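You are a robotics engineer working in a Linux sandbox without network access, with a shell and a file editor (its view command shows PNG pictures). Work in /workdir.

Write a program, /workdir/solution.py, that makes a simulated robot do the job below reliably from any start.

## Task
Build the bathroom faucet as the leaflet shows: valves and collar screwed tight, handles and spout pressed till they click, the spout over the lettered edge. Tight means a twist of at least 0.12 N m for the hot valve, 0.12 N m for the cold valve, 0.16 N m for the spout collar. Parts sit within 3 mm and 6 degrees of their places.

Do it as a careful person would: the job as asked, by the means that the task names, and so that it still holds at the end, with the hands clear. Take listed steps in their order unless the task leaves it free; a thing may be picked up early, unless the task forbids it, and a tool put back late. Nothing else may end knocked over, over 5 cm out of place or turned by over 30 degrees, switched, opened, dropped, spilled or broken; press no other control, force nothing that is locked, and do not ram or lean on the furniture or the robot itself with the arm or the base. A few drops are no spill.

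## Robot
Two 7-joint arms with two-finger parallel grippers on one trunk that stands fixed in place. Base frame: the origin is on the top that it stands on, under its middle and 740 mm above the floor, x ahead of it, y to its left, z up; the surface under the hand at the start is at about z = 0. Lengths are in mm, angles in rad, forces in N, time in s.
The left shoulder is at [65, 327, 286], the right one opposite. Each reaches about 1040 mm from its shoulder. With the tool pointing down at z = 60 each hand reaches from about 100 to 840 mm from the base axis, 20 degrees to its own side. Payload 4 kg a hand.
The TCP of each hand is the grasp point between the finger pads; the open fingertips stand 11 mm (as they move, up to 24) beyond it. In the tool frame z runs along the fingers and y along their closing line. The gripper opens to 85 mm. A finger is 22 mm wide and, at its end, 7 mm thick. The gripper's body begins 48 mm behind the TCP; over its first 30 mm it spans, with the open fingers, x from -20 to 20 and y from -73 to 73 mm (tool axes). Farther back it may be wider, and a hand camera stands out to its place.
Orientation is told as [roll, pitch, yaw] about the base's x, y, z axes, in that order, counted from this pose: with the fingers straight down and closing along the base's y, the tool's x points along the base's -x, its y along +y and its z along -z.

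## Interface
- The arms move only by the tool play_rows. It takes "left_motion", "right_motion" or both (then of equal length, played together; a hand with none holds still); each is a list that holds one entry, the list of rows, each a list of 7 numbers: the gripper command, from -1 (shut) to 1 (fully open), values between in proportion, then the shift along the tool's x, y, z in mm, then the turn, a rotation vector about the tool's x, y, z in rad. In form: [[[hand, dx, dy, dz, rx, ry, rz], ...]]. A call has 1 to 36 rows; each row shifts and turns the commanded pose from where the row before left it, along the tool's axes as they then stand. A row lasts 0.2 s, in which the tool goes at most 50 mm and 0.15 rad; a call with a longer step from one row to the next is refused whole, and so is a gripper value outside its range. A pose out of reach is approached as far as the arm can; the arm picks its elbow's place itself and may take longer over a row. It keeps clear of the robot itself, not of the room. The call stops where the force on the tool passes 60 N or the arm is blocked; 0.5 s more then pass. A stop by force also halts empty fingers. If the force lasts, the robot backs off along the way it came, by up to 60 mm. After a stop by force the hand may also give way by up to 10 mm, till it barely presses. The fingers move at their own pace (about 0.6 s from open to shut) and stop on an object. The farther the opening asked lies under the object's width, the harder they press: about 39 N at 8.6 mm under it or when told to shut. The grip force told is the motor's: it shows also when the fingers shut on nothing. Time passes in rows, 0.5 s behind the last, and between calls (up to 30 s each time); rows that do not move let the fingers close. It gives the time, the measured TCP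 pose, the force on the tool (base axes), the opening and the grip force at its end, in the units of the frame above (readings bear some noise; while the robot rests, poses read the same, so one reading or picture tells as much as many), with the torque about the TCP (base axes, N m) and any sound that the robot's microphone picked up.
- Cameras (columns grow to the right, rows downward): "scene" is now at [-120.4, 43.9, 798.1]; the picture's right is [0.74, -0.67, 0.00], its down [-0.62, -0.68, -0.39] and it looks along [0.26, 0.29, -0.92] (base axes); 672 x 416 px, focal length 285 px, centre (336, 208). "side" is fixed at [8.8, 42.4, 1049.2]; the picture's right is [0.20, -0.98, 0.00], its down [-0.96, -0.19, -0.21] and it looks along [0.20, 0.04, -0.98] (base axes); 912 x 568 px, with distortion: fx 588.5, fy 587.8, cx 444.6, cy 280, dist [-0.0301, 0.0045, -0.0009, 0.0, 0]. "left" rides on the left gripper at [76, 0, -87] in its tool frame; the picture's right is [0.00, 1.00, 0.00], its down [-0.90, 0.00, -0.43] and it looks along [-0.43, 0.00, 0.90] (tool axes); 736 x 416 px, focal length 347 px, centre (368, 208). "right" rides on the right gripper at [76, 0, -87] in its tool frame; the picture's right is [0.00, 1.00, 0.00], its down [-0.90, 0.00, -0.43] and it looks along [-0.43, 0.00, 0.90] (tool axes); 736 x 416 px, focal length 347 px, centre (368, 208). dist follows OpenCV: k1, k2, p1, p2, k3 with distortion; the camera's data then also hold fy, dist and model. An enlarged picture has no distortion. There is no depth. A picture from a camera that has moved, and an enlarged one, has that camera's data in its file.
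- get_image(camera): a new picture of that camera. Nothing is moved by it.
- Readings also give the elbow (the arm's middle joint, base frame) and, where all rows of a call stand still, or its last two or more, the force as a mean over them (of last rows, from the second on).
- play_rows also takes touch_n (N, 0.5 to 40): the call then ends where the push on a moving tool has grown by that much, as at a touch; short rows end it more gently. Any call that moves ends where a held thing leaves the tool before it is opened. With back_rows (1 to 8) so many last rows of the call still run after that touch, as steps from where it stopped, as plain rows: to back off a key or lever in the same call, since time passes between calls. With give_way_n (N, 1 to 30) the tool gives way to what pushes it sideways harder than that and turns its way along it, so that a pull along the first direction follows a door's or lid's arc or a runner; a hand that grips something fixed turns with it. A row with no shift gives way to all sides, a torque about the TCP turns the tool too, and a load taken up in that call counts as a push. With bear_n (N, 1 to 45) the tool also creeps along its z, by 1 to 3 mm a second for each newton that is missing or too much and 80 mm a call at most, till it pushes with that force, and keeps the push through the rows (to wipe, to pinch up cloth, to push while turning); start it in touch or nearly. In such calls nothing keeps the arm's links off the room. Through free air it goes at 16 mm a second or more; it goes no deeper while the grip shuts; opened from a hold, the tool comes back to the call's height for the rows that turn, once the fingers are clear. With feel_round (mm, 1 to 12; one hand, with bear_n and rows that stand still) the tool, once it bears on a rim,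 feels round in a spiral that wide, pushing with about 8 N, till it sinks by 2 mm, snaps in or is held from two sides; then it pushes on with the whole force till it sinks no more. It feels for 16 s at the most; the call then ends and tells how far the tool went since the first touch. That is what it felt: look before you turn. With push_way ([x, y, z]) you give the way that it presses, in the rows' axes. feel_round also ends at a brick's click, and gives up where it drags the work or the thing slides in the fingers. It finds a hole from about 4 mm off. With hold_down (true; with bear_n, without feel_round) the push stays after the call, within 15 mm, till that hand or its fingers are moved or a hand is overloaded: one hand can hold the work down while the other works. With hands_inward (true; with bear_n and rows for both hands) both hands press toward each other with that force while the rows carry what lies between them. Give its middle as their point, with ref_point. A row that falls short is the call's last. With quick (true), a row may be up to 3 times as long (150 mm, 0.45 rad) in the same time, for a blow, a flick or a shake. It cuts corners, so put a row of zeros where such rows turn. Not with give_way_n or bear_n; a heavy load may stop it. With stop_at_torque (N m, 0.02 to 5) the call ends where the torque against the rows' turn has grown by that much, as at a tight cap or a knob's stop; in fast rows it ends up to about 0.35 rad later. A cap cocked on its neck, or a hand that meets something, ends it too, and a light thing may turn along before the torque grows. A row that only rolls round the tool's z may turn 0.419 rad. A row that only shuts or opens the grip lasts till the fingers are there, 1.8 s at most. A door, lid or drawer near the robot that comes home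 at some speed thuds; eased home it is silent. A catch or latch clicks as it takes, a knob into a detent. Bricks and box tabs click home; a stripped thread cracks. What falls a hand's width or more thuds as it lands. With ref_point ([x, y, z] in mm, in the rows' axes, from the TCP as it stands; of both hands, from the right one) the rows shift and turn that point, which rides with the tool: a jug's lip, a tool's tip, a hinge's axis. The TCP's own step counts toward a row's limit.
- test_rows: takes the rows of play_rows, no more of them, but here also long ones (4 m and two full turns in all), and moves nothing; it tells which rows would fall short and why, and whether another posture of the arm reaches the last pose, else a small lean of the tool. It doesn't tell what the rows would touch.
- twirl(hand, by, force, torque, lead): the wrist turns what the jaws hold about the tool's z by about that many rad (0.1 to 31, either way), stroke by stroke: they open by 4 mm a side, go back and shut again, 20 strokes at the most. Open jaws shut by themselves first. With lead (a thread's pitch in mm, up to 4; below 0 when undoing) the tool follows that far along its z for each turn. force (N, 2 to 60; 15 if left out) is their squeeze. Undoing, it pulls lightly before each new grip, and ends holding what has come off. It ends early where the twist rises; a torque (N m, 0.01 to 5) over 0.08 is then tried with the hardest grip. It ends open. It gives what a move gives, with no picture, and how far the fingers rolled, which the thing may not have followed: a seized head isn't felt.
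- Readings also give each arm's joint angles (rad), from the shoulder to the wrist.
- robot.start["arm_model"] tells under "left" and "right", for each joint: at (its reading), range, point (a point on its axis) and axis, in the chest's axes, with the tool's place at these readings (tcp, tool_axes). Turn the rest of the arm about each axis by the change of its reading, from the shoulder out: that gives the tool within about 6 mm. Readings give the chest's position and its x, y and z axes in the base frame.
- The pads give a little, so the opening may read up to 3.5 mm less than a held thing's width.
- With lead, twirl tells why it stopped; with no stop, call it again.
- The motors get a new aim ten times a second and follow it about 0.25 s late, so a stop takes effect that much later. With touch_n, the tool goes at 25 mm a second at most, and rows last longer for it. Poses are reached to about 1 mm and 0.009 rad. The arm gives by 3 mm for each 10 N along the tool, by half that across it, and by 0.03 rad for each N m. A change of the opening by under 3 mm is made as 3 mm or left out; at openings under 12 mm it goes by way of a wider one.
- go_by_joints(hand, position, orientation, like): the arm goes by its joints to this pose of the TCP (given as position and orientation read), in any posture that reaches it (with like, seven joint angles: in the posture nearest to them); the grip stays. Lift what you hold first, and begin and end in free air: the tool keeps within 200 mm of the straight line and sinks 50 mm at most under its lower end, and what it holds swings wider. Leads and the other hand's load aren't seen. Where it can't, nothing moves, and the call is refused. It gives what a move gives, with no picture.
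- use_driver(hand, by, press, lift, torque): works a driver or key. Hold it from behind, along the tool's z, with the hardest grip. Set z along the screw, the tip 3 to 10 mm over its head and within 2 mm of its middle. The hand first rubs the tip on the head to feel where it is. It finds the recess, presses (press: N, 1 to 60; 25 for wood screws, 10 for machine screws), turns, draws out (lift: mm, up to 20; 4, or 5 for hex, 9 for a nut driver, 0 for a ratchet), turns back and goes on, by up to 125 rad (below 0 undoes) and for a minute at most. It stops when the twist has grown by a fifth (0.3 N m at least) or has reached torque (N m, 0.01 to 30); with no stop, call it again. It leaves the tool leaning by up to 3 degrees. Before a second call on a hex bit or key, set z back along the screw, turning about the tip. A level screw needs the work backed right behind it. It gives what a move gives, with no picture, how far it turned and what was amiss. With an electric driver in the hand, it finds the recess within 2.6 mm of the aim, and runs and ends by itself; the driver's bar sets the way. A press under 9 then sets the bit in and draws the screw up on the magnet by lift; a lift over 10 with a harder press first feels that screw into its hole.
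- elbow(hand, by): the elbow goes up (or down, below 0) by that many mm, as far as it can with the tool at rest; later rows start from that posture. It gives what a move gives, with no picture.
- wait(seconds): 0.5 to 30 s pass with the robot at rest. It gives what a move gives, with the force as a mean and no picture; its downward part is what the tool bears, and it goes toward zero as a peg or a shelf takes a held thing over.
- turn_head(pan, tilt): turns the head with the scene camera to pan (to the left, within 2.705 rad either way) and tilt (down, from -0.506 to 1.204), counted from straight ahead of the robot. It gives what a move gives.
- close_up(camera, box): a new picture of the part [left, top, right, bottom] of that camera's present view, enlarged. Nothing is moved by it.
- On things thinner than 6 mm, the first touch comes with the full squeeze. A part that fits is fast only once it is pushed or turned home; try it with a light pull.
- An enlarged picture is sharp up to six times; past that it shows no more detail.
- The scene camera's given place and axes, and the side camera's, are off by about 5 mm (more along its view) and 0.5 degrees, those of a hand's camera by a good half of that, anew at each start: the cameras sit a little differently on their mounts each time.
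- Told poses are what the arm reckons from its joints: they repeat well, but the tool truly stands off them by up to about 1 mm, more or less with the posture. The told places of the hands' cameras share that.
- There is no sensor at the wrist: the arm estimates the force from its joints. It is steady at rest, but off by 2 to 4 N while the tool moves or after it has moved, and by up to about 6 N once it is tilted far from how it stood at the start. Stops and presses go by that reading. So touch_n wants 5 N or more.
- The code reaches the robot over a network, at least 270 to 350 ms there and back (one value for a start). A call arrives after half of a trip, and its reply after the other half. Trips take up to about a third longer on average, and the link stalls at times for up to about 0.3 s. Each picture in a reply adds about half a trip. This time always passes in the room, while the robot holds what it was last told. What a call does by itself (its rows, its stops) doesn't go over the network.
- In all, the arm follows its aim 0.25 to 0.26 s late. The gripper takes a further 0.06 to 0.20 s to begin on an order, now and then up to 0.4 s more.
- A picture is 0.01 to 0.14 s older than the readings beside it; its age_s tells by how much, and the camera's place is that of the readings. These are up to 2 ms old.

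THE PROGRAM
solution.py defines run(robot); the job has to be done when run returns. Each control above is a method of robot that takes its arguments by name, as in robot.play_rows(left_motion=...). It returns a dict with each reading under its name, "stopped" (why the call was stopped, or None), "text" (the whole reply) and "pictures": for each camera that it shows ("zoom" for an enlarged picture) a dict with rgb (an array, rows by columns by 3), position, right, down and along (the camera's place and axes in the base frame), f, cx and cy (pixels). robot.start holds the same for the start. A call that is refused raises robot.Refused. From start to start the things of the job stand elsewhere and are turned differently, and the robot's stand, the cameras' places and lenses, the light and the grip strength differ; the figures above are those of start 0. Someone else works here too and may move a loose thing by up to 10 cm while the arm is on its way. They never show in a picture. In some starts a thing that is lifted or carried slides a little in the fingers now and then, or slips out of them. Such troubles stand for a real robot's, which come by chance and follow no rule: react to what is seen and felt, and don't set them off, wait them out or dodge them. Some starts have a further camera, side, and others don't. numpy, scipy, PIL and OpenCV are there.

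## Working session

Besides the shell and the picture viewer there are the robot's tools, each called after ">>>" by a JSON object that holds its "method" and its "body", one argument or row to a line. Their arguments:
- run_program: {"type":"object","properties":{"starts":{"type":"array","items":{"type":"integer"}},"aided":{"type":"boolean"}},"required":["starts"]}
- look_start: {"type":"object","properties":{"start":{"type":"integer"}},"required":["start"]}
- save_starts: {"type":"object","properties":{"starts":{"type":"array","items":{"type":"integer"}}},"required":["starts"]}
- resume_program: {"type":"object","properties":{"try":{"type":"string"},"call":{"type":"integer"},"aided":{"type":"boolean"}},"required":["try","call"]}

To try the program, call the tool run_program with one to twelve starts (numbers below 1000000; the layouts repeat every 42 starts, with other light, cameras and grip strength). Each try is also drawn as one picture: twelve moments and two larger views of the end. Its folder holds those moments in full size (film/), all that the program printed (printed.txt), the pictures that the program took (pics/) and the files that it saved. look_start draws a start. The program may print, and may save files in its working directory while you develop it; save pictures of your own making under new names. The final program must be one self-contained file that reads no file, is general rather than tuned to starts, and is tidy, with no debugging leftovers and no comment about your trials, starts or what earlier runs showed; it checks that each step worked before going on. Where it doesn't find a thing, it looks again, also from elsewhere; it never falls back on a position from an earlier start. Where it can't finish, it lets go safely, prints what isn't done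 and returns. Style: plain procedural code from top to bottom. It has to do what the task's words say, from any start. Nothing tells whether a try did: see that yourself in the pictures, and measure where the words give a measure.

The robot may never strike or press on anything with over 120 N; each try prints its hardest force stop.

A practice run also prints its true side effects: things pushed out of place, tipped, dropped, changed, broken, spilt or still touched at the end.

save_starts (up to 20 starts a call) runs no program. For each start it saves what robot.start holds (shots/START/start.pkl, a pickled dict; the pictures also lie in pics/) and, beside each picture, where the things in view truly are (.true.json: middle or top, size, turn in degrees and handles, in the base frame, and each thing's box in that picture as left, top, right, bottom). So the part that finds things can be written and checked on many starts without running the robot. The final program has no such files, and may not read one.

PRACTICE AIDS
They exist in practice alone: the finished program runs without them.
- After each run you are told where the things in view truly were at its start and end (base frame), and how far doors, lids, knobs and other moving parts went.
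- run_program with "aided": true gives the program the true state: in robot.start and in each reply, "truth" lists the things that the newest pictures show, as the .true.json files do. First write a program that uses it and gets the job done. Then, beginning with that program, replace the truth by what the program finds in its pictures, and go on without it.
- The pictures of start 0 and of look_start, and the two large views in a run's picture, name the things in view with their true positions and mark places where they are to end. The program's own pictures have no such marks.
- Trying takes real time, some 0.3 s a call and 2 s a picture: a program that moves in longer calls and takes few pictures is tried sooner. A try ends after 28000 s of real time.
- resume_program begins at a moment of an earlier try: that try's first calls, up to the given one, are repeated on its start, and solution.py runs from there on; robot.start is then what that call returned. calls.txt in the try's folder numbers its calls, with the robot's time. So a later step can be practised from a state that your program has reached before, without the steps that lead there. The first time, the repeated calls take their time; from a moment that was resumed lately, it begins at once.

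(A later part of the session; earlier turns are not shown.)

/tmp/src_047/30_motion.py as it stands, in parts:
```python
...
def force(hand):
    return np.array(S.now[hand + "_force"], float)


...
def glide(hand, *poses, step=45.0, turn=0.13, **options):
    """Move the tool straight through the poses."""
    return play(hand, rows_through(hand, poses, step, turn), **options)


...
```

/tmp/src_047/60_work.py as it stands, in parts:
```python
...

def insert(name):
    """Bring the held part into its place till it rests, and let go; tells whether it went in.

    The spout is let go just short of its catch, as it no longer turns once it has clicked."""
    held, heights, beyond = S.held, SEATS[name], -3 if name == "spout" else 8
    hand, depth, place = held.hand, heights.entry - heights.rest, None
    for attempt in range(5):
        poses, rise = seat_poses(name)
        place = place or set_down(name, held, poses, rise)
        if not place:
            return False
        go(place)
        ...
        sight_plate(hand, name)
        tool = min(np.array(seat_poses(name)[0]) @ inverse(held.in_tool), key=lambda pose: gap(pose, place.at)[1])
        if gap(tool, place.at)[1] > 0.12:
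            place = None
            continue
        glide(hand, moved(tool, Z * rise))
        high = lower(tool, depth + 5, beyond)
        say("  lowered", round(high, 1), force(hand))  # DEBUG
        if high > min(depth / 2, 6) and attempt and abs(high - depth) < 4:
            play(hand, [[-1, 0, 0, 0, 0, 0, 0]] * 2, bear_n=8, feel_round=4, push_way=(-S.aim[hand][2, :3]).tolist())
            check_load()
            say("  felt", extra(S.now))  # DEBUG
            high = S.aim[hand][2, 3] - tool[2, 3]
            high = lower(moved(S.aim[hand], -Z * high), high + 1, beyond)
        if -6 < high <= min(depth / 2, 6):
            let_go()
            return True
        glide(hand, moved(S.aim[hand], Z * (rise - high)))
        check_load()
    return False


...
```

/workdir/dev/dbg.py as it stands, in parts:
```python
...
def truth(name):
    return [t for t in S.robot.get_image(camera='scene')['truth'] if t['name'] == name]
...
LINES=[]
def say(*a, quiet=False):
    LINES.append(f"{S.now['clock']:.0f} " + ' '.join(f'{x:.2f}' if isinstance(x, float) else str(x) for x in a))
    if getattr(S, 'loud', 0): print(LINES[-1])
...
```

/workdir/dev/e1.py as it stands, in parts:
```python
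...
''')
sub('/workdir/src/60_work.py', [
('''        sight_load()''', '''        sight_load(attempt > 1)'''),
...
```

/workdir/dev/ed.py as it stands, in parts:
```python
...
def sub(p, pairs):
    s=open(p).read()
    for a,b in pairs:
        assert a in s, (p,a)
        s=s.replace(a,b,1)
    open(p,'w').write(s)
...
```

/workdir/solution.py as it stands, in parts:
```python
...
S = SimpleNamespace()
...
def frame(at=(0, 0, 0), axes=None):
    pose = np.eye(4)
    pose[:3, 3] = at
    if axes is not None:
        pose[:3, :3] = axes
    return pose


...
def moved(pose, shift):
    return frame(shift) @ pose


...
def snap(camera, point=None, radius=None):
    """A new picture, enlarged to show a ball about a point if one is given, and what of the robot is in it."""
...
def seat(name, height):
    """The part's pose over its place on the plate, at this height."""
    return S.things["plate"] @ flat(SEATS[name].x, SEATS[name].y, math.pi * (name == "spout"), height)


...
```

```bash
cd /workdir; awk 'NR>=404 && NR<=592 {printf "%s:%.1f ", substr($4,1,1), $2-p; } {p=$2} NR>=404 && $4=="go_by_joints" {printf "\n"}' runs/049_start297/calls.txt | head -30; echo; awk 'NR>=364 {printf "%s:%.1f ", substr($4,1,1), $2-p; } {p=$2}' runs/049_start298/calls.txt; echo; grep -h "lowered" runs/028_start*/say.txt | tail -12; grep -n "def seat\b\|def seat(" -A6 src/*.py; grep -n "def spun" -A8 src/*.py;  grep -n "def set_down" -A18 src/*.py
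```

```text
p:1.4 p:1.1 g:1.5 
g:3.0 
g:1.3 
c:0.3 c:0.8 c:0.8 p:1.2 p:1.0 p:1.3 p:1.0 g:1.1 
c:0.3 c:0.7 c:0.8 p:1.2 p:1.0 p:1.3 p:1.0 g:1.1 
c:0.3 c:0.7 c:0.8 p:1.3 p:1.0 p:1.2 p:1.1 g:1.1 
c:0.4 c:0.7 c:0.8 p:1.3 p:1.0 p:1.2 p:1.0 g:1.1 
c:0.3 c:0.7 c:0.7 p:1.3 p:1.0 p:1.2 p:1.0 g:1.2 
c:0.3 c:0.7 c:0.8 p:1.4 p:1.0 p:1.2 p:1.2 g:1.1 
c:0.3 c:0.8 c:0.8 p:1.2 p:1.0 p:1.3 p:1.1 g:1.1 
c:0.3 c:0.7 c:0.7 p:1.3 p:1.0 p:1.3 p:0.9 g:1.1 
c:0.3 c:0.7 c:0.8 p:1.3 p:1.0 p:1.2 p:1.0 g:1.1 
c:0.3 c:0.7 c:0.8 p:1.2 p:1.2 p:1.2 p:1.0 g:1.2 
c:0.3 c:0.7 c:0.8 p:1.3 p:1.0 p:1.2 p:1.0 g:1.1 
c:0.3 c:0.8 c:0.7 p:1.3 p:1.0 p:1.2 p:1.2 g:1.2 
c:0.3 c:0.8 c:0.7 p:1.3 p:1.0 p:1.2 p:1.0 g:1.1 
c:0.4 c:0.7 c:0.8 p:1.3 p:1.0 p:1.3 p:1.1 g:1.1 
c:0.3 c:0.7 c:0.8 p:1.3 p:1.0 p:1.2 p:1.0 g:1.2 
c:0.3 c:0.8 c:0.7 p:1.3 p:1.0 p:1.2 p:1.2 g:1.1 
c:0.3 c:0.7 c:0.8 p:1.2 p:1.0 p:1.3 p:1.0 g:1.1 
c:0.3 c:0.8 c:0.7 p:1.2 p:1.0 p:1.3 p:1.0 g:1.1 
c:0.3 c:0.8 c:0.7 p:1.3 p:1.0 p:1.2 p:1.0 g:1.1 
c:0.3 c:0.8 c:0.8 p:1.2 p:1.0 p:1.2 p:1.2 g:1.1 
c:0.3 c:0.8 p:1.3 p:1.0 p:2.1 p:1.0 g:1.3 
c:0.3 c:0.8 p:1.2 p:1.0 p:2.0 p:1.2 p:1.2 c:0.3 p:2.8 g:1.3 
c:0.3 c:0.6 p:3.2 p:2.1 p:1.4 p:1.0 p:2.4 



g:1.8 c:0.4 c:0.9 p:1.4 p:1.2 p:1.9 p:1.3 p:1.3 c:0.3 p:3.0 g:1.4 c:0.3 c:0.7 p:3.3 p:2.2 p:1.4 p:1.3 p:2.5 p:2.5 p:1.2 p:1.7 p:1.3 c:0.5 g:3.4 c:0.4 g:3.7 g:3.0 
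980   lowered -0.30 [-0.8 -2.1  0.3]
1029   lowered 0.30 [-1.1 -2.6  1.7]
1062   lowered -0.80 [-0.4 -2.5  0.8]
144   lowered 0.20 [-1.   3.3  1.9]
430   lowered 2.00 [-0.9  1.6  2.8]
634   lowered 0.20 [2.  2.  1.5]
849   lowered -0.20 [-1.  -1.7  2.5]
884   lowered -0.00 [-1.4 -0.1  2.2]
914   lowered 0.10 [-0.1 -1.3  2. ]
964   lowered 0.10 [-1.1 -0.5  0.8]
1012   lowered 0.50 [-3.1 -0.2  2.1]
1046   lowered -0.50 [ 0.1 -2.   0. ]
src/50_plan.py:9:def seat(name, height):
src/50_plan.py-10-    """The part's pose over its place on the plate, at this height."""
src/50_plan.py-11-    return S.things["plate"] @ flat(SEATS[name].x, SEATS[name].y, math.pi * (name == "spout"), height)
src/50_plan.py-12-
src/50_plan.py-13-
src/50_plan.py-14-def holds(name, pose):
src/50_plan.py-15-    """Where the part can be gripped: each a grip, and a frame whose z is the bar that the jaws close across.
src/50_plan.py:124:def spun(name, pose):
src/50_plan.py-125-    """The poses that serve as well for this part; a spout taken off the table may go in askew, to be turned later."""
src/50_plan.py-126-    turns = TURNS if name != "spout" else SWIVELS if name in S.toppled else [0]
src/50_plan.py-127-    return [pose @ flat(0, 0, a) for a in turns]
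src/50_plan.py-128-
src/50_plan.py-129-
src/50_plan.py-130-def seat_poses(name):
src/50_plan.py-131-    """The poses at which the part is let go in its place, and the height from which it comes down."""
src/50_plan.py-132-    return spun(name, seat(name, SEATS[name].rest)), SEATS[name].entry - SEATS[name].rest + 20
src/50_plan.py:113:def set_down(name, pick, poses, rise):
src/50_plan.py-114-    """The best way to bring the part, held as in this pick, straight down to one of the poses, or None."""
src/50_plan.py-115-    tools = [tool for tool in np.array(poses) @ inverse(pick.in_tool) if tool[2, 2] < -0.3]
src/50_plan.py-116-    place = stance(pick.hand, [[moved(tool, Z * rise), tool] for tool in tools],
src/50_plan.py-117-                   hand_balls(pick.grip.width + JAW_ROOM), surroundings(pick.hand, name))
src/50_plan.py-118-    if place:
src/50_plan.py-119-        lean = angle_between(place.at[:3, 2], -Z)
src/50_plan.py-120-        place.cost += lean + 2 * lean ** 2
src/50_plan.py-121-    return place
src/50_plan.py-122-
src/50_plan.py-123-
src/50_plan.py-124-def spun(name, pose):
src/50_plan.py-125-    """The poses that serve as well for this part; a spout taken off the table may go in askew, to be turned later."""
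src/50_plan.py-126-    turns = TURNS if name != "spout" else SWIVELS if name in S.toppled else [0]
src/50_plan.py-127-    return [pose @ flat(0, 0, a) for a in turns]
src/50_plan.py-128-
src/50_plan.py-129-
src/50_plan.py-130-def seat_poses(name):
src/50_plan.py-131-    """The poses at which the part is let go in its place, and the height from which it comes down."""
```

```bash
cd /workdir; cp -r src /tmp/src_049; cd dev; python3 - <<'E'
import os
os.chdir('/workdir')
import sys; sys.path.insert(0,'dev')
from ed import *
sub('src/60_work.py', [
('''def insert(name):
''','''def held_from_both_sides(hand):
    """Whether the lowered part resists a gentle push either way along the closing line, as it does in a bore."""
    start, pushes = S.aim[hand], []
    for side in (-1, 1):
        glide(hand, start @ frame(3 * side * Y), step=1)
        pushes.append(force(hand) @ start[:3, 1])
    glide(hand, start, step=1)
    say("  sideways", np.array(pushes), force(hand))  # DEBUG
    return abs(pushes[0] - pushes[1]) > 10


def insert(name):
'''),
('''    The spout is let go just short of its catch, as it no longer turns once it has clicked."""''',
'''    The spout is let go just short of its catch, as it no longer turns once it has clicked.  The rod would
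    come to rest as low beside its tube as in it, so it is tried sideways."""'''),
('abs(high - depth) < 4:','abs(high - depth) < 2 + 2 * attempt:'),
('''        if -6 < high <= min(depth / 2, 6):
''','''        if -6 < high <= min(depth / 2, 6) and (name != "rod" or held_from_both_sides(hand)):
'''),
])
E
cat > exp_l.py <<'E'

_sight_plain = sight_load
def sight_load(in_doubt):
    _sight_plain(in_doubt)
    if S.errors:
        e = S.errors.pop(0); held = S.held
        held.in_tool = moved(held.in_tool, X * e); say('ERROR', e)

_check_plain = held_from_both_sides
def held_from_both_sides(hand):
    t = truth('plug rod'); snap(hand, seat('rod', 70)[:3, 3], 45)
    found = _check_plain(hand)
    print('check', found, LINES[-1], [(x['centre'], x.get('tilt')) for x in t])
    if not found or not S.errors: return found
    return False

def install(name, _plain=install):
    if name != 'rod': return
    k = int(abs(S.robot.start['left_position'][0]) * 10) % 3
    S.errors = [[0, 6, -6], [0, -6, 6], [0, 0, 4.5]][k]
    _plain(name)
    print('installed', [(x['centre'], x.get('tilt')) for x in truth('plug rod')])
    raise RuntimeError('test build')

_run_dbg = run
def run(robot):
    _run_dbg(robot)
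    raise RuntimeError('test build')
E
./build.sh dev/dbg.py dev/exp_l.py; grep -n "def force" -B2 -A3 ../src/30_motion.py; grep -c "force(" /tmp/solution_049.py
```

```text
19-
20-
21:def force(hand):
22-    return np.array(S.now[hand + "_force"], float)
23-
24-
1
```

>>> {"method": "run_program", "body": {
  "starts": [22,4,41,13,16,30],
  "aided": true
}}

```text
start 22: the program crashed; ended at 271 s after 166 calls; force stops 0; side effects: none; picture: runs/050_start22/film.png
truly, at the start (base frame, mm): valve cover middle [293.0, 441.0, 19.0], turned -44.0 degrees; valve cover middle [347.0, 551.0, 19.0], turned -65.0 degrees; plug rod middle [260.0, -87.0, 41.0], turned -98.0 degrees; hot valve middle [350.0, 190.0, 12.0], turned 18.0 degrees; hot faucet handle middle [135.0, 26.0, 13.0], turned -102.0 degrees; cold valve middle [283.0, 160.0, 12.0], turned -178.0 degrees; cold faucet handle middle [368.0, 28.0, 13.0], turned 102.0 degrees; spout collar middle [297.0, 295.0, 13.0], turned -54.0 degrees; faucet spout middle [235.0, -8.0, 80.0], turned -98.0 degrees; spout block middle [266.0, -47.0, 17.0], turned -98.0 degrees; leaflet middle [537.0, 236.0, 133.0], turned -86.0 degrees
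truly, at the end (base frame, mm): valve cover middle [293.0, 441.0, 19.0], turned -44.0 degrees; valve cover middle [347.0, 551.0, 19.0], turned -65.0 degrees; plug rod middle [240.0, 230.0, 74.0], turned -85.0 degrees; hot valve middle [350.0, 190.0, 12.0], turned 18.0 degrees; hot faucet handle middle [135.0, 26.0, 13.0], turned -102.0 degrees; cold valve middle [283.0, 160.0, 12.0], turned -178.0 degrees; cold faucet handle middle [368.0, 28.0, 13.0], turned 102.0 degrees; spout collar middle [297.0, 295.0, 13.0], turned -54.0 degrees; faucet spout middle [235.0, -8.0, 80.0], turned -98.0 degrees; valve block middle [162.0, 465.0, 10.0], turned -90.0 degrees; spout block middle [265.0, -48.0, 17.0], turned -98.0 degrees; leaflet middle [537.0, 236.0, 133.0], turned -86.0 degrees
check False 153   sideways [ 7.36 -2.56] [ 1.4  2.5 -1.4] [([240.0, 230.0, 74.0], 0)]
check False 167   sideways [ 6.27 -2.87] [ 1.6  2.5 -2.2] [([241.0, 230.0, 74.0], 2)]
check False 190   sideways [ 5.51 -4.01] [-0.9  1.  -1. ] [([240.0, 231.0, 74.0], 1)]
check False 207   sideways [ 5.64 -2.84] [-1.4  0.9 -0.2] [([240.0, 230.0, 74.0], 1)]
check False 222   sideways [ 6.64 -2.56] [ 0.2  0.8 -0.6] [([240.0, 230.0, 74.0], 2)]
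check False 236   sideways [ 5.64 -2.36] [-0.6  1.6 -1.3] [([240.0, 230.0, 74.0], 0)]
check False 250   sideways [ 4.94 -3.2 ] [-1.7  1.  -1.1] [([240.0, 230.0, 74.0], 0)]
check True 264   sideways [ 6.91 -3.12] [-1.5  1.7  0. ] [([240.0, 230.0, 74.0], 1)]
installed [([240.0, 230.0, 74.0], 0)]
CRASH RuntimeError: test build
Traceback (most recent call last):
  File "solution.py", line 2186, in run
    raise RuntimeError('test build')
RuntimeError: test build

start 4: the program crashed; ended at 936 s after 527 calls; force stops 0; side effects: none; picture: runs/050_start4/film.png
truly, at the start (base frame, mm): valve cover middle [435.0, 84.0, 19.0], turned 12.0 degrees; valve cover middle [193.0, 123.0, 19.0], turned 151.0 degrees; plug rod middle [762.0, -9.0, 41.0], turned -18.0 degrees; hot valve middle [591.0, 108.0, 12.0], turned -64.0 degrees; hot faucet handle middle [447.0, -189.0, 13.0], turned -56.0 degrees; cold valve middle [221.0, 42.0, 12.0], turned -2.0 degrees; cold faucet handle middle [737.0, -193.0, 13.0], turned -73.0 degrees; spout collar middle [372.0, -179.0, 13.0], turned -160.0 degrees; faucet spout middle [679.0, -20.0, 80.0], turned -18.0 degrees; leaflet middle [578.0, 264.0, 133.0], turned 4.0 degrees; valve block middle [235.0, -88.0, 10.0], turned 0.0 degrees; spout block middle [723.0, 3.0, 17.0], turned -18.0 degrees
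truly, at the end (base frame, mm): valve cover middle [435.0, 86.0, 19.0], turned 11.0 degrees; valve cover middle [193.0, 123.0, 19.0], turned 151.0 degrees; plug rod middle [470.0, -11.0, 74.0], turned 71.0 degrees; hot valve middle [591.0, 108.0, 12.0], turned -64.0 degrees; hot faucet handle middle [447.0, -189.0, 13.0], turned -56.0 degrees; cold valve middle [221.0, 42.0, 12.0], turned -2.0 degrees; cold faucet handle middle [737.0, -193.0, 13.0], turned -73.0 degrees; spout collar middle [372.0, -179.0, 13.0], turned -160.0 degrees; faucet spout middle [679.0, -20.0, 80.0], turned -18.0 degrees; valve block middle [235.0, -88.0, 10.0], turned 0.0 degrees; leaflet middle [578.0, 264.0, 133.0], turned 4.0 degrees; spout block middle [723.0, 3.0, 17.0], turned -18.0 degrees
[470.0, -11.0, 74.0], 1)]
check False 238   sideways [ 3.93 -4.92] [ 1.4 -3.2  0.4] [([470.0, -9.0, 74.0], 1)]
check False 254   sideways [ 2.74 -6.1 ] [ 1.8 -2.1  3.4] [([470.0, -10.0, 74.0], 0)]
check False 269   sideways [ 4.47 -3.97] [ 0.8 -0.6  1. ] [([470.0, -10.0, 74.0], 0)]
check False 322   sideways [ 5.43 -2.35] [-2.7  2.1  2.1] [([469.0, -10.0, 74.0], 0)]
check False 338   sideways [ 5.96 -2.23] [-1.2  1.5  2.2] [([469.0, -10.0, 74.0], 1)]
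check False 353   sideways [ 5.05 -3.95] [ 1.2 -0.5  3.8] [([469.0, -10.0, 74.0], 1)]
check False 368   sideways [ 5.97 -2.51] [-1.1  0.8  3.6] [([470.0, -10.0, 74.0], 0)]
check False 384   sideways [ 4.45 -3.38] [-0.8 -0.9  3.9] [([470.0, -10.0, 74.0], 1)]
check False 566   sideways [ 4.29 -4.02] [ 1.3 -0.4 -1. ] [([470.0, -11.0, 74.0], 0)]
check False 581   sideways [ 5.1  -3.23] [ 0.3 -2.8  1.5] [([470.0, -10.0, 74.0], 0)]
check False 596   sideways [ 6.31 -2.61] [-0.6 -0.7  0.1] [([470.0, -10.0, 74.0], 1)]
check False 612   sideways [ 4.01 -4.12] [ 0.1 -0.1  0.2] [([471.0, -10.0, 74.0], 1)]
check False 627   sideways [ 3.16 -4.13] [-0.1 -1.2  1.7] [([470.0, -11.0, 74.0], 1)]
check False 680   sideways [ 0.81 -6.3 ] [ 2.9 -2.8  1.3] [([470.0, -11.0, 74.0], 1)]
check False 695   sideways [-0.02 -7.3 ] [ 3.2 -3.2  2.1] [([470.0, -11.0, 74.0], 1)]
check False 710   sideways [ 1.  -7.3] [ 4.1 -2.7  0.9] [([470.0, -11.0, 74.0], 2)]
check False 726   sideways [ 1.1 -5.7] [ 2.1 -3.6  1.4] [([470.0, -11.0, 74.0], 1)]
check False 741   sideways [-0.4 -8.2] [4.6 0.  0.1] [([470.0, -11.0, 74.0], 2)]
check False 800   sideways [ 1.99 -3.9 ] [ 1.8 -1.4  1.2] [([470.0, -11.0, 74.0], 1)]
check False 815   sideways [ 2.61 -4.19] [ 1.  -0.1  2.8] [([470.0, -11.0, 74.0], 1)]
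check False 831   sideways [ 2.31 -5.3 ] [ 3.6 -1.   1.1] [([470.0, -10.0, 74.0], 1)]
check False 846   sideways [ 2.39 -3.8 ] [ 1.  -1.1  0.9] [([470.0, -11.0, 74.0], 0)]
check False 861   sideways [ 4.1 -2.4] [ 0.2 -1.7  0.5] [([470.0, -11.0, 74.0], 1)]
check True 922   sideways [ 6.12 -4.1 ] [-1.1 -0.4  1. ] [([471.0, -11.0, 74.0], 2)]
installed [([470.0, -11.0, 74.0], 2)]
CRASH RuntimeError: test build
Traceback (most recent call last):
  File "solution.py", line 2186, in run
    raise RuntimeError('test build')
RuntimeError: test build

start 41: the program crashed; ended at 360 s after 237 calls; force stops 0; side effects: none; picture: runs/050_start41/film.png
truly, at the start (base frame, mm): valve cover middle [466.0, -139.0, 19.0], turned -35.0 degrees; valve cover middle [355.0, -221.0, 19.0], turned -154.0 degrees; plug rod middle [720.0, -36.0, 41.0], turned 24.0 degrees; hot valve middle [479.0, 79.0, 12.0], turned 123.0 degrees; hot faucet handle middle [585.0, 65.0, 13.0], turned 87.0 degrees; cold valve middle [319.0, -72.0, 12.0], turned -161.0 degrees; cold faucet handle middle [789.0, -226.0, 13.0], turned -83.0 degrees; spout collar middle [270.0, -189.0, 13.0], turned -6.0 degrees; faucet spout middle [665.0, -99.0, 80.0], turned 24.0 degrees; leaflet middle [446.0, 291.0, 133.0], turned 1.0 degrees; valve block middle [235.0, -88.0, 10.0], turned 0.0 degrees; spout block middle [683.0, -53.0, 17.0], turned 24.0 degrees
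truly, at the end (base frame, mm): valve cover middle [466.0, -139.0, 19.0], turned -35.0 degrees; valve cover middle [355.0, -221.0, 19.0], turned -154.0 degrees; plug rod middle [470.0, -10.0, 74.0], turned 42.0 degrees; hot valve middle [479.0, 79.0, 12.0], turned 123.0 degrees; hot faucet handle middle [585.0, 65.0, 13.0], turned 87.0 degrees; cold valve middle [319.0, -72.0, 12.0], turned -161.0 degrees; cold faucet handle middle [789.0, -226.0, 13.0], turned -83.0 degrees; spout collar middle [270.0, -189.0, 13.0], turned -6.0 degrees; faucet spout middle [665.0, -100.0, 80.0], turned 24.0 degrees; leaflet middle [446.0, 291.0, 133.0], turned 1.0 degrees; spout block middle [683.0, -53.0, 17.0], turned 24.0 degrees; valve block middle [235.0, -88.0, 10.0], turned 0.0 degrees
check True 144   sideways [ 5.88 -4.46] [ 5.2 -3.5 -0.6] [([469.0, -10.0, 74.0], 2)]
check False 180   sideways [ 4.8  -3.83] [ 4.  -4.3 -0.8] [([470.0, -10.0, 74.0], 0)]
check False 195   sideways [ 4.37 -2.82] [ 4.1 -0.7 -2. ] [([469.0, -10.0, 74.0], 1)]
check False 209   sideways [ 5.54 -2.29] [ 4.7 -0.3 -1. ] [([469.0, -10.0, 74.0], 1)]
check False 223   sideways [ 4.41 -3.26] [ 2.5 -1.7 -1.4] [([469.0, -10.0, 74.0], 1)]
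check False 237   sideways [ 5.17 -2.78] [ 5.5 -0.9 -3.2] [([470.0, -10.0, 74.0], 1)]
check False 251   sideways [ 1.47 -5.34] [ 3.2 -3.8 -2. ] [([469.0, -10.0, 74.0], 0)]
check False 266   sideways [ 3.29 -4.35] [ 3.1 -2.5 -1.4] [([469.0, -10.0, 74.0], 1)]
check False 281   sideways [ 5.71 -2.48] [ 5.5 -2.2 -1.3] [([469.0, -10.0, 74.0], 1)]
check False 295   sideways [ 2.47 -5.16] [ 3.4 -2.9 -2.2] [([470.0, -10.0, 74.0], 1)]
check False 309   sideways [ 2.25 -3.85] [ 3.5 -2.5 -4.8] [([469.0, -10.0, 74.0], 1)]
check False 323   sideways [ 2.53 -4.22] [ 3.7 -3.9 -3. ] [([470.0, -10.0, 74.0], 0)]
check False 338   sideways [ 4.46 -3.25] [ 1.1 -1.  -0.8] [([469.0, -10.0, 74.0], 1)]
check True 352   sideways [ 5.61 -4.75] [ 1.6 -1.9 -1.5] [([470.0, -10.0, 74.0], 0)]
installed [([470.0, -10.0, 74.0], 0)]
CRASH RuntimeError: test build
Traceback (most recent call last):
  File "solution.py", line 2186, in run
    raise RuntimeError('test build')
RuntimeError: test build

start 13: the program crashed; ended at 372 s after 239 calls; force stops 0; side effects: none; picture: runs/050_start13/film.png
truly, at the start (base frame, mm): valve cover middle [143.0, 228.0, 19.0], turned -43.0 degrees; valve cover middle [345.0, 269.0, 19.0], turned 135.0 degrees; plug rod middle [379.0, -289.0, 41.0], turned -72.0 degrees; hot valve middle [417.0, 59.0, 12.0], turned 10.0 degrees; hot faucet handle middle [163.0, 3.0, 13.0], turned -118.0 degrees; cold valve middle [397.0, 161.0, 12.0], turned 122.0 degrees; cold faucet handle middle [123.0, -151.0, 13.0], turned 117.0 degrees; spout collar middle [414.0, -126.0, 13.0], turned 50.0 degrees; faucet spout middle [322.0, -228.0, 80.0], turned -72.0 degrees; leaflet middle [641.0, 71.0, 133.0], turned -95.0 degrees; spout block middle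 [367.0, -251.0, 17.0], turned -72.0 degrees
truly, at the end (base frame, mm): valve cover middle [143.0, 228.0, 19.0], turned -43.0 degrees; valve cover middle [345.0, 269.0, 19.0], turned 135.0 degrees; plug rod middle [340.0, -20.0, 74.0], turned -138.0 degrees; hot valve middle [417.0, 59.0, 12.0], turned 10.0 degrees; hot faucet handle middle [163.0, 3.0, 13.0], turned -118.0 degrees; cold valve middle [397.0, 161.0, 12.0], turned 122.0 degrees; cold faucet handle middle [123.0, -151.0, 13.0], turned 117.0 degrees; spout collar middle [414.0, -126.0, 13.0], turned 50.0 degrees; faucet spout middle [322.0, -228.0, 80.0], turned -72.0 degrees; leaflet middle [641.0, 71.0, 133.0], turned -95.0 degrees; valve block middle [262.0, 215.0, 10.0], turned -90.0 degrees; spout block middle [367.0, -251.0, 17.0], turned -72.0 degrees
check False 138   sideways [ 4.31 -1.91] [ 0.4 -0.6  0.1] [([340.0, -21.0, 74.0], 1)]
check False 160   sideways [-0.14 -0.56] [-0.2  0.6  1.1] [([334.0, -14.0, 74.0], 9)]
check False 175   sideways [ 4.2  -3.94] [ 0.6 -2.9  0.7] [([340.0, -19.0, 74.0], 1)]
check False 189   sideways [ 4.1  -3.68] [ 1.3 -1.5  1.5] [([339.0, -20.0, 74.0], 1)]
check False 211   sideways [ 0.29 -1.28] [2.  0.3 0.9] [([335.0, -13.0, 74.0], 7)]
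check False 234   sideways [ 0.4  -0.63] [-0.5  0.7 -0.3] [([332.0, -18.0, 74.0], 7)]
check False 258   sideways [1.91 1.2 ] [ 1.4 -1.4 -0.5] [([338.0, -12.0, 74.0], 3)]
check False 279   sideways [ 4.01 -3.48] [ 0.1 -0.3  1.1] [([340.0, -20.0, 74.0], 0)]
check False 293   sideways [ 6.59 -1.59] [0.2 0.  0.4] [([340.0, -20.0, 74.0], 1)]
check False 307   sideways [ 3.92 -3.72] [-0.1 -0.3  1.1] [([340.0, -20.0, 74.0], 0)]
check False 322   sideways [ 4.45 -3.1 ] [ 1.2  0.5 -1. ] [([340.0, -20.0, 74.0], 1)]
check False 336   sideways [ 4.83 -1.48] [ 1.6 -0.3  0.9] [([340.0, -20.0, 74.0], 1)]
check False 352   sideways [ 4.35 -0.22] [ 2.  -1.   0.1] [([340.0, -20.0, 74.0], 0)]
check True 366   sideways [ 5.19 -4.83] [-0.5  1.  -0.3] [([340.0, -20.0, 74.0], 0)]
installed [([340.0, -20.0, 74.0], 0)]
CRASH RuntimeError: test build
Traceback (most recent call last):
  File "solution.py", line 2186, in run
    raise RuntimeError('test build')
RuntimeError: test build

start 16: the program crashed; ended at 2349 s after 1696 calls; force stops 0; side effects: none; picture: runs/050_start16/film.png
truly, at the start (base frame, mm): valve cover middle [313.0, 617.0, 19.0], turned 121.0 degrees; valve cover middle [432.0, 448.0, 19.0], turned 79.0 degrees; plug rod middle [413.0, 21.0, 41.0], turned -105.0 degrees; hot valve middle [172.0, 280.0, 12.0], turned -83.0 degrees; hot faucet handle middle [314.0, 12.0, 13.0], turned 177.0 degrees; cold valve middle [180.0, 368.0, 12.0], turned -157.0 degrees; cold faucet handle middle [208.0, 7.0, 13.0], turned -93.0 degrees; spout collar middle [358.0, 512.0, 13.0], turned -91.0 degrees; faucet spout middle [397.0, 103.0, 80.0], turned -105.0 degrees; spout block middle [423.0, 60.0, 17.0], turned -105.0 degrees; valve block middle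 [262.0, 465.0, 10.0], turned -90.0 degrees; leaflet middle [623.0, 174.0, 133.0], turned -84.0 degrees
truly, at the end (base frame, mm): valve cover middle [313.0, 617.0, 19.0], turned 121.0 degrees; valve cover middle [432.0, 448.0, 19.0], turned 79.0 degrees; plug rod middle [336.0, 243.0, 53.0], turned -129.0 degrees; hot valve middle [172.0, 280.0, 12.0], turned -83.0 degrees; hot faucet handle middle [314.0, 12.0, 13.0], turned 177.0 degrees; cold valve middle [180.0, 368.0, 12.0], turned -157.0 degrees; cold faucet handle middle [208.0, 7.0, 13.0], turned -93.0 degrees; spout collar middle [358.0, 512.0, 13.0], turned -91.0 degrees; faucet spout middle [397.0, 102.0, 80.0], turned -105.0 degrees
3] [0.1 0.3 1.9] [([340.0, 229.0, 74.0], 0)]
check False 1695   sideways [ 2.7  -3.21] [1.8 0.4 1.6] [([340.0, 230.0, 74.0], 0)]
check False 1710   sideways [ 3.32 -2.25] [0.9 1.  1.6] [([340.0, 230.0, 74.0], 0)]
check False 1730   sideways [ 3.3  -4.71] [-1.9  0.6  0.1] [([340.0, 230.0, 74.0], 1)]
check False 1762   sideways [ 4.02 -4.4 ] [-2.1  0.3  1.3] [([341.0, 230.0, 79.0], 3)]
check False 1776   sideways [ 4.7  -2.31] [-0.1  0.   0.1] [([342.0, 230.0, 83.0], 4)]
check False 1893   sideways [ 0.34 -6.53] [-4.7  0.8 -0.7] [([341.0, 229.0, 74.0], 1)]
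check False 1918   sideways [ 5.03 -1.89] [-0.7 -0.4  0.2] [([340.0, 230.0, 74.0], 1)]
check False 1932   sideways [ 4.41 -3.1 ] [ 0.7 -1.7  1. ] [([340.0, 230.0, 74.0], 0)]
check False 1947   sideways [ 4.25 -2.74] [-1.2 -0.1  0. ] [([340.0, 230.0, 74.0], 1)]
check False 1961   sideways [ 4.46 -3.64] [-0.1 -1.3 -0.4] [([340.0, 230.0, 74.0], 0)]
check False 1975   sideways [ 3.64 -2.07] [ 0.5 -1.3  0.1] [([340.0, 230.0, 74.0], 1)]
check False 1994   sideways [ 4.28 -2.33] [ 0.5 -0.4 -1.1] [([340.0, 230.0, 74.0], 1)]
check False 2009   sideways [ 3.37 -1.67] [-0.3 -2.7 -0.4] [([340.0, 230.0, 74.0], 1)]
check False 2044   sideways [ 2.63 -2.87] [-0.3 -0.8 -1.1] [([339.0, 230.0, 74.0], 2)]
check False 2070   sideways [ 2.73 -5.08] [-1.5  0.7  0.2] [([340.0, 229.0, 74.0], 2)]
check False 2086   sideways [ 3.97 -1.15] [ 2.4 -2.4 -0.4] [([340.0, 230.0, 74.0], 1)]
check False 2133   sideways [ 1.05 -5.74] [-2.3  0.4  0.6] [([332.0, 227.0, 74.0], 8)]
check False 2148   sideways [-0.74 -1.81] [-3.   2.8  0.5] [([333.0, 232.0, 74.0], 11)]
check False 2163   sideways [-0.   -0.81] [-1.9  1.9 -2. ] [([333.0, 232.0, 74.0], 13)]
check False 2178   sideways [ 0.61 -0.08] [-1.6  1.7 -0.6] [([332.0, 232.0, 74.0], 13)]
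check False 2261   sideways [-1.09 -2.  ] [-2.   1.3 -0.1] [([333.0, 236.0, 74.0], 15)]
check False 2276   sideways [-0.3  -2.18] [-0.9  0.4  0.6] [([334.0, 237.0, 74.0], 15)]
check False 2292   sideways [-2.46 -2.04] [-1.6  0.4  0. ] [([334.0, 237.0, 74.0], 15)]
Stopped: the rod could not be fitted (there is no place to put the rod down). Not done: rod, spout.
Traceback (most recent call last):
  File "solution.py", line 2186, in run
    raise RuntimeError('test build')
RuntimeError: test build

start 30: the program crashed; ended at 1417 s after 975 calls; force stops 0; side effects: none; picture: runs/050_start30/film.png
truly, at the start (base frame, mm): valve cover middle [385.0, 369.0, 19.0], turned -60.0 degrees; valve cover middle [56.0, 130.0, 19.0], turned 74.0 degrees; plug rod middle [337.0, -334.0, 41.0], turned -98.0 degrees; hot valve middle [522.0, 157.0, 12.0], turned 11.0 degrees; hot faucet handle middle [234.0, -176.0, 13.0], turned -4.0 degrees; cold valve middle [219.0, 41.0, 12.0], turned 146.0 degrees; cold faucet handle middle [104.0, -225.0, 13.0], turned -11.0 degrees; spout collar middle [140.0, 62.0, 13.0], turned -62.0 degrees; faucet spout middle [312.0, -255.0, 80.0], turned -98.0 degrees; leaflet middle [608.0, -134.0, 133.0], turned -80.0 degrees; spout block middle [343.0, -294.0, 17.0], turned -98.0 degrees; valve block middle [262.0, 215.0, 10.0], turned -90.0 degrees
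truly, at the end (base frame, mm): valve cover middle [385.0, 369.0, 19.0], turned -60.0 degrees; valve cover middle [56.0, 130.0, 19.0], turned 74.0 degrees; plug rod middle [340.0, -20.0, 74.0], turned 146.0 degrees; hot valve middle [522.0, 157.0, 12.0], turned 11.0 degrees; hot faucet handle middle [234.0, -176.0, 13.0], turned -4.0 degrees; cold valve middle [219.0, 41.0, 12.0], turned 146.0 degrees; cold faucet handle middle [104.0, -225.0, 13.0], turned -11.0 degrees; spout collar middle [140.0, 62.0, 13.0], turned -62.0 degrees; faucet spout middle [312.0, -254.0, 80.0], turned -98.0 degrees; leaflet middle [608.0, -134.0, 133.0], turned -80.0 degrees; spout block middle [342.0, -294.0, 17.0], turned -98.0 degrees; valve block middle [262.0, 215.0, 10.0], turned -90.0 degrees
e 1013   sideways [ 2.51 -3.77] [ 2.4  0.7 -0.4] [([340.0, -20.0, 74.0], 2)]
check False 1029   sideways [ 3.46 -4.84] [ 1.5 -1.1 -0.5] [([340.0, -20.0, 74.0], 1)]
check False 1044   sideways [ 5.51 -3.94] [ 0.6 -0.5 -0.7] [([341.0, -20.0, 74.0], 1)]
check False 1060   sideways [ 3.96 -4.55] [ 2.  -0.9 -0.3] [([340.0, -20.0, 74.0], 1)]
check False 1075   sideways [ 2.84 -3.75] [ 0.7 -0.2  1. ] [([340.0, -20.0, 74.0], 1)]
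check False 1091   sideways [ 2.24 -4.61] [ 2.6 -1.3 -0.5] [([340.0, -20.0, 74.0], 1)]
check False 1106   sideways [ 3.84 -6.1 ] [ 1.8 -1.2 -1.1] [([340.0, -20.0, 74.0], 1)]
check False 1121   sideways [ 1.33 -4.82] [ 2.4 -1.5 -0.3] [([340.0, -20.0, 74.0], 1)]
check False 1136   sideways [ 2.44 -5.72] [ 2.9 -2.3 -2.5] [([340.0, -20.0, 74.0], 1)]
check False 1152   sideways [ 1.76 -4.82] [ 2.4 -0.2 -0.5] [([340.0, -20.0, 74.0], 1)]
check False 1171   sideways [ 4.74 -2.49] [ 0.5 -0.3 -0.2] [([340.0, -20.0, 74.0], 0)]
check False 1186   sideways [ 5.14 -3.93] [ 2.4 -1.  -0.7] [([340.0, -20.0, 74.0], 1)]
check False 1202   sideways [ 2.95 -3.8 ] [ 0.  -1.8 -0.6] [([340.0, -21.0, 74.0], 0)]
check False 1217   sideways [ 5.99 -3.14] [ 0.6 -2.4 -0.2] [([340.0, -20.0, 74.0], 0)]
check False 1232   sideways [ 4.51 -3.34] [ 0.2 -1.2 -0.4] [([340.0, -20.0, 74.0], 0)]
check False 1249   sideways [ 1.93 -4.77] [ 0.3 -1.7 -0.8] [([340.0, -20.0, 74.0], 0)]
check False 1264   sideways [ 2.88 -4.82] [ 1.8 -2.1 -0.8] [([340.0, -20.0, 74.0], 0)]
check False 1288   sideways [ 0.28 -1.52] [ 0.7 -1.5 -1.6] [([349.0, -19.0, 74.0], 6)]
check False 1311   sideways [-0.34 -1.33] [ 1.9 -1.5 -1.3] [([349.0, -22.0, 74.0], 5)]
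check False 1334   sideways [-0.35 -0.92] [ 1.6  0.8 -2. ] [([348.0, -18.0, 74.0], 7)]
check False 1362   sideways [ 4.52 -4.05] [ 1.1 -1.1 -1.4] [([340.0, -20.0, 74.0], 0)]
check False 1378   sideways [ 4.8  -4.12] [ 1.2 -1.4  0.1] [([340.0, -20.0, 74.0], 1)]
check False 1393   sideways [ 6.07 -1.57] [-0.2 -3.7 -0.8] [([340.0, -20.0, 74.0], 0)]
check True 1409   sideways [ 6.93 -3.33] [ 0.  -2.3 -0.4] [([340.0, -20.0, 74.0], 0)]
installed [([340.0, -20.0, 74.0], 0)]
CRASH RuntimeError: test build
Traceback (most recent call last):
  File "solution.py", line 2186, in run
    raise RuntimeError('test build')
RuntimeError: test build
```

```bash
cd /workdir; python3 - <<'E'
import re,glob,numpy as np
seat={22:(240,230),4:(470,-10),41:(470,-10),13:(340,-20),16:(340,230),30:(340,-20)}
IN=[];OUT=[]
for s,c in seat.items():
    for l in open(f'runs/050_start{s}/printed.txt'):
        m=re.match(r'check \w+ (\d+)\s+sideways \[(.*?)\] \[(.*?)\] \[\(\[(.*?)\], (\d+)',l)
        if not m: continue
        p=np.array(m[2].split(),float); t=np.array(m[4].split(','),float); off=np.hypot(*(t[:2]-c))
        (IN if off<3.5 else OUT).append((round(p[0]-p[1],1),s,int(m[1]),round(off,1),t[2],int(m[5])))
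print(len(IN),'in',np.percentile([x[0] for x in IN],[0,1,5,25,50,75,100])); print(sorted(IN)[:10])
print(len(OUT),'out',sorted(OUT))
E
grep -h "ERROR\|track rod\|lowered\|sideways\|TROUBLE\|ODD" runs/050_start13/say.txt | cut -c1-150 | head -60
```

```text
233 in [ 4.6    5.032  5.42   6.7    7.5    8.2   10.4  ]
[(np.float64(4.6), 13, 352, np.float64(0.0), np.float64(74.0), 0), (np.float64(5.0), 16, 869, np.float64(0.0), np.float64(74.0), 1), (np.float64(5.0), 16, 2009, np.float64(0.0), np.float64(74.0), 1), (np.float64(5.1), 16, 588, np.float64(0.0), np.float64(74.0), 0), (np.float64(5.1), 16, 1028, np.float64(0.0), np.float64(74.0), 1), (np.float64(5.1), 16, 1060, np.float64(1.0), np.float64(74.0), 0), (np.float64(5.1), 16, 2086, np.float64(0.0), np.float64(74.0), 1), (np.float64(5.1), 30, 582, np.float64(0.0), np.float64(74.0), 0), (np.float64(5.2), 16, 998, np.float64(0.0), np.float64(74.0), 1), (np.float64(5.3), 16, 755, np.float64(1.0), np.float64(74.0), 1)]
20 out [(np.float64(-0.4), 16, 2292, np.float64(9.2), np.float64(74.0), 15), (np.float64(0.2), 16, 160, np.float64(10.8), np.float64(74.0), 2), (np.float64(0.4), 13, 160, np.float64(8.5), np.float64(74.0), 9), (np.float64(0.4), 16, 328, np.float64(8.1), np.float64(74.0), 8), (np.float64(0.6), 30, 1334, np.float64(8.2), np.float64(74.0), 7), (np.float64(0.7), 13, 258, np.float64(8.2), np.float64(74.0), 3), (np.float64(0.7), 16, 2178, np.float64(8.2), np.float64(74.0), 13), (np.float64(0.8), 16, 2163, np.float64(7.3), np.float64(74.0), 13), (np.float64(0.9), 16, 204, np.float64(8.6), np.float64(74.0), 9), (np.float64(0.9), 16, 2261, np.float64(9.2), np.float64(74.0), 15), (np.float64(1.0), 13, 234, np.float64(8.2), np.float64(74.0), 7), (np.float64(1.0), 16, 313, np.float64(8.1), np.float64(74.0), 10), (np.float64(1.0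), 30, 1311, np.float64(9.2), np.float64(74.0), 5), (np.float64(1.1), 16, 2148, np.float64(7.3), np.float64(74.0), 11), (np.float64(1.6), 13, 211, np.float64(8.6), np.float64(74.0), 7), (np.float64(1.8), 30, 1288, np.float64(9.1), np.float64(74.0), 6), (np.float64(1.9), 16, 2276, np.float64(9.2), np.float64(74.0), 15), (np.float64(2.7), 16, 220, np.float64(8.1), np.float64(74.0), 9), (np.float64(3.7), 16, 184, np.float64(8.9), np.float64(74.0), 4), (np.float64(6.8), 16, 2133, np.float64(8.5), np.float64(74.0), 8)]
127     track rod [0.71 0.71 0.66 0.7  0.72 0.75] 0.75 [ 0.37 -0.46 -1.45] [ 0.   -0.01  0.  ]
127 ERROR 0
133   lowered 2.00 [0.6 0.2 1.4]
138   sideways [ 4.31 -1.91] [ 0.4 -0.6  0.1]
141     track rod [0.68 0.66 0.64 0.65 0.84 0.7 ] 0.84 [-3.23  0.49  2.54] [-0.01 -0.01 -0.  ]
141 ERROR 6
146   lowered 11.30 [0.8 1.2 0.1]
149     track rod [0.38 0.7  0.65 0.66 0.61 0.61] 0.74 [-8.14  0.24 -5.89] [-0.   -0.08 -0.  ]
149 ERROR -6
154   lowered 4.10 [ 1.4 -0.3  0.3]
160   sideways [-0.14 -0.56] [-0.2  0.6  1.1]
163     track rod [0.43 0.58 0.75 0.77 0.82 0.66] 0.82 [13.58 -1.    7.36] [ 0.02  0.17 -0.  ]
169   lowered -2.10 [ 0.4 -2.4  0.3]
175   sideways [ 4.2  -3.94] [ 0.6 -2.9  0.7]
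177     track rod [0.89 0.8  0.78 0.63 0.77 0.75] 0.89 [-0.29  0.3  -0.01] [-0. -0. -0.]
183   lowered -1.90 [1.5 0.3 1.6]
189   sideways [ 4.1  -3.68] [ 1.3 -1.5  1.5]
190 TROUBLE rod there is no place to put the rod down
192     track rod [0.69 0.67 0.74 0.66 0.67 0.63] 0.79 [-7.85  0.13  0.1 ] [-0.   -0.11  0.  ]
197   lowered 27.80 [1.6 1.  1.3]
199     track rod [0.81 0.69 0.68 0.81 0.64 0.8 ] 0.81 [-0.66  0.04  0.11] [-0.   -0.01 -0.  ]
205   lowered -3.00 [-1.   1.5  0.7]
211   sideways [ 0.29 -1.28] [2.  0.3 0.9]
214     track rod [0.68 0.7  0.68 0.68 0.71 0.82] 0.82 [ 6.95  0.15 -1.25] [-0.   0.1 -0. ]
219   lowered 28.70 [0.3 0.7 0.4]
234   sideways [ 0.4  -0.63] [-0.5  0.7 -0.3]
236     track rod [0.63 0.72 0.7  0.74 0.68 0.71] 0.75 [ 4.77 -0.12  1.59] [-0.   0.1  0. ]
241   lowered 26.70 [0.6 0.1 2.4]
258   sideways [1.91 1.2 ] [ 1.4 -1.4 -0.5]
261     track rod [0.69 0.76 0.75 0.85 0.63 0.64] 0.85 [ 5.37 -0.31 -4.41] [0.01 0.04 0.  ]
261 TROUBLE rod there is no place to put the rod down
267     track rod [0.93 0.93 0.91 0.82 0.77 0.85] 0.93 [-0.1   0.01 -0.04] [ 0. -0. -0.]
273   lowered -0.00 [ 1.  -1.5  2.4]
279   sideways [ 4.01 -3.48] [ 0.1 -0.3  1.1]
282     track rod [0.91 0.93 0.83 0.9  0.9  0.82] 0.91 [-0.16 -0.02 -0.07] [ 0. -0. -0.]
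288   lowered -0.20 [ 2.5 -1.1 -0.3]
293   sideways [ 6.59 -1.59] [0.2 0.  0.4]
296     track rod [0.93 0.95 0.84 0.95 0.96 0.83] 0.93 [-0.17  0.13 -0.05] [-0. -0.  0.]
302   lowered -0.20 [1.3 0.1 1.9]
307   sideways [ 3.92 -3.72] [-0.1 -0.3  1.1]
310     track rod [0.93 0.93 0.84 0.9  0.89 0.83] 0.93 [-0.1  -0.18 -0.02] [ 0. -0. -0.]
316   lowered -0.10 [ 1.  -0.8  1.7]
322   sideways [ 4.45 -3.1 ] [ 1.2  0.5 -1. ]
324     track rod [0.92 0.92 0.93 0.82 0.83 0.74] 0.92 [-0.    0.18 -0.06] [-0.  0.  0.]
330   lowered -0.40 [-0.4 -0.5  1. ]
336   sideways [ 4.83 -1.48] [ 1.6 -0.3  0.9]
337 TROUBLE rod there is no place to put the rod down
340     track rod [0.92 0.94 0.85 0.88 0.94 0.89] 0.92 [-0.27 -0.08  0.1 ] [ 0. -0. -0.]
346   lowered -0.30 [ 0.7 -2.2  0.8]
352   sideways [ 4.35 -0.22] [ 2.  -1.   0.1]
354     track rod [0.92 0.93 0.9  0.89 0.86 0.93] 0.92 [ 0.18  0.13 -0.02] [-0.  0.  0.]
360   lowered -0.30 [ 1.  -1.4  1.5]
366   sideways [ 5.19 -4.83] [-0.5  1.  -0.3]
368     track rod [0.89 0.91 0.91 0.91 0.85 0.94] 0.94 [-0.74 -0.03  0.27] [ 0.    0.02 -0.  ]
371     track rod [0.94 0.94 0.97 0.94 0.83 0.62] 0.94 [ 0.19 -0.32 -0.12] [0. 0. 0.]
```

```bash
cd /workdir/dev; python3 - <<'E'
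import os
os.chdir('/workdir')
import sys; sys.path.insert(0,'dev')
from ed import *
sub('src/60_work.py', [
('''    start, pushes = S.aim[hand], []
    for side in (-1, 1):
        glide(hand, start @ frame(3 * side * Y), step=1)
        pushes.append(force(hand) @ start[:3, 1])
    glide(hand, start, step=1)
    say("  sideways", np.array(pushes), force(hand))  # DEBUG
    return abs(pushes[0] - pushes[1]) > 10
''','''    start, pushes = S.aim[hand], []
    for shift in (-5, 5, 0):
        glide(hand, start @ frame(shift * Y), step=1.25)
        pushes.append(force(hand) @ start[:3, 1])
    say("  sideways", np.array([pushes[0] - pushes[2], pushes[2] - pushes[1]]), np.array(pushes))  # DEBUG
    return pushes[0] - 3 > pushes[2] > pushes[1] + 3
'''),
])
E
cat > exp_l.py <<'E'

_sight_plain = sight_load
def sight_load(in_doubt):
    _sight_plain(in_doubt)
    if S.errors:
        e = S.errors.pop(0); held = S.held
        held.in_tool = moved(held.in_tool, X * e); say('ERROR', e)

_check_plain = held_from_both_sides
def held_from_both_sides(hand):
    t = truth('plug rod'); snap(hand, seat('rod', 70)[:3, 3], 45)
    found = _check_plain(hand); S.checks += 1
    open('checks.txt', 'a').write(f"check {found} {LINES[-1]} {[(x['centre'], x.get('tilt')) for x in t]}\n")
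    if S.checks > 16: raise RuntimeError('too many')
    return found and not S.errors

def install(name, _plain=install):
    if name != 'rod': return
    k = int(abs(S.robot.start['left_position'][0]) * 10) % 3
    S.errors, S.checks = [[0, 9, 0, 0, -9], [0, -9, 0, 0, 9], [0, 0, 0, 8]][k], 0
    _plain(name)
    print('installed', S.checks, [(x['centre'], x.get('tilt')) for x in truth('plug rod')])
    raise RuntimeError('test build')

_run_dbg = run
def run(robot):
    _run_dbg(robot)
    raise SystemError('test build')
E
./build.sh dev/dbg.py dev/exp_l.py
```

```text
(no output)
```

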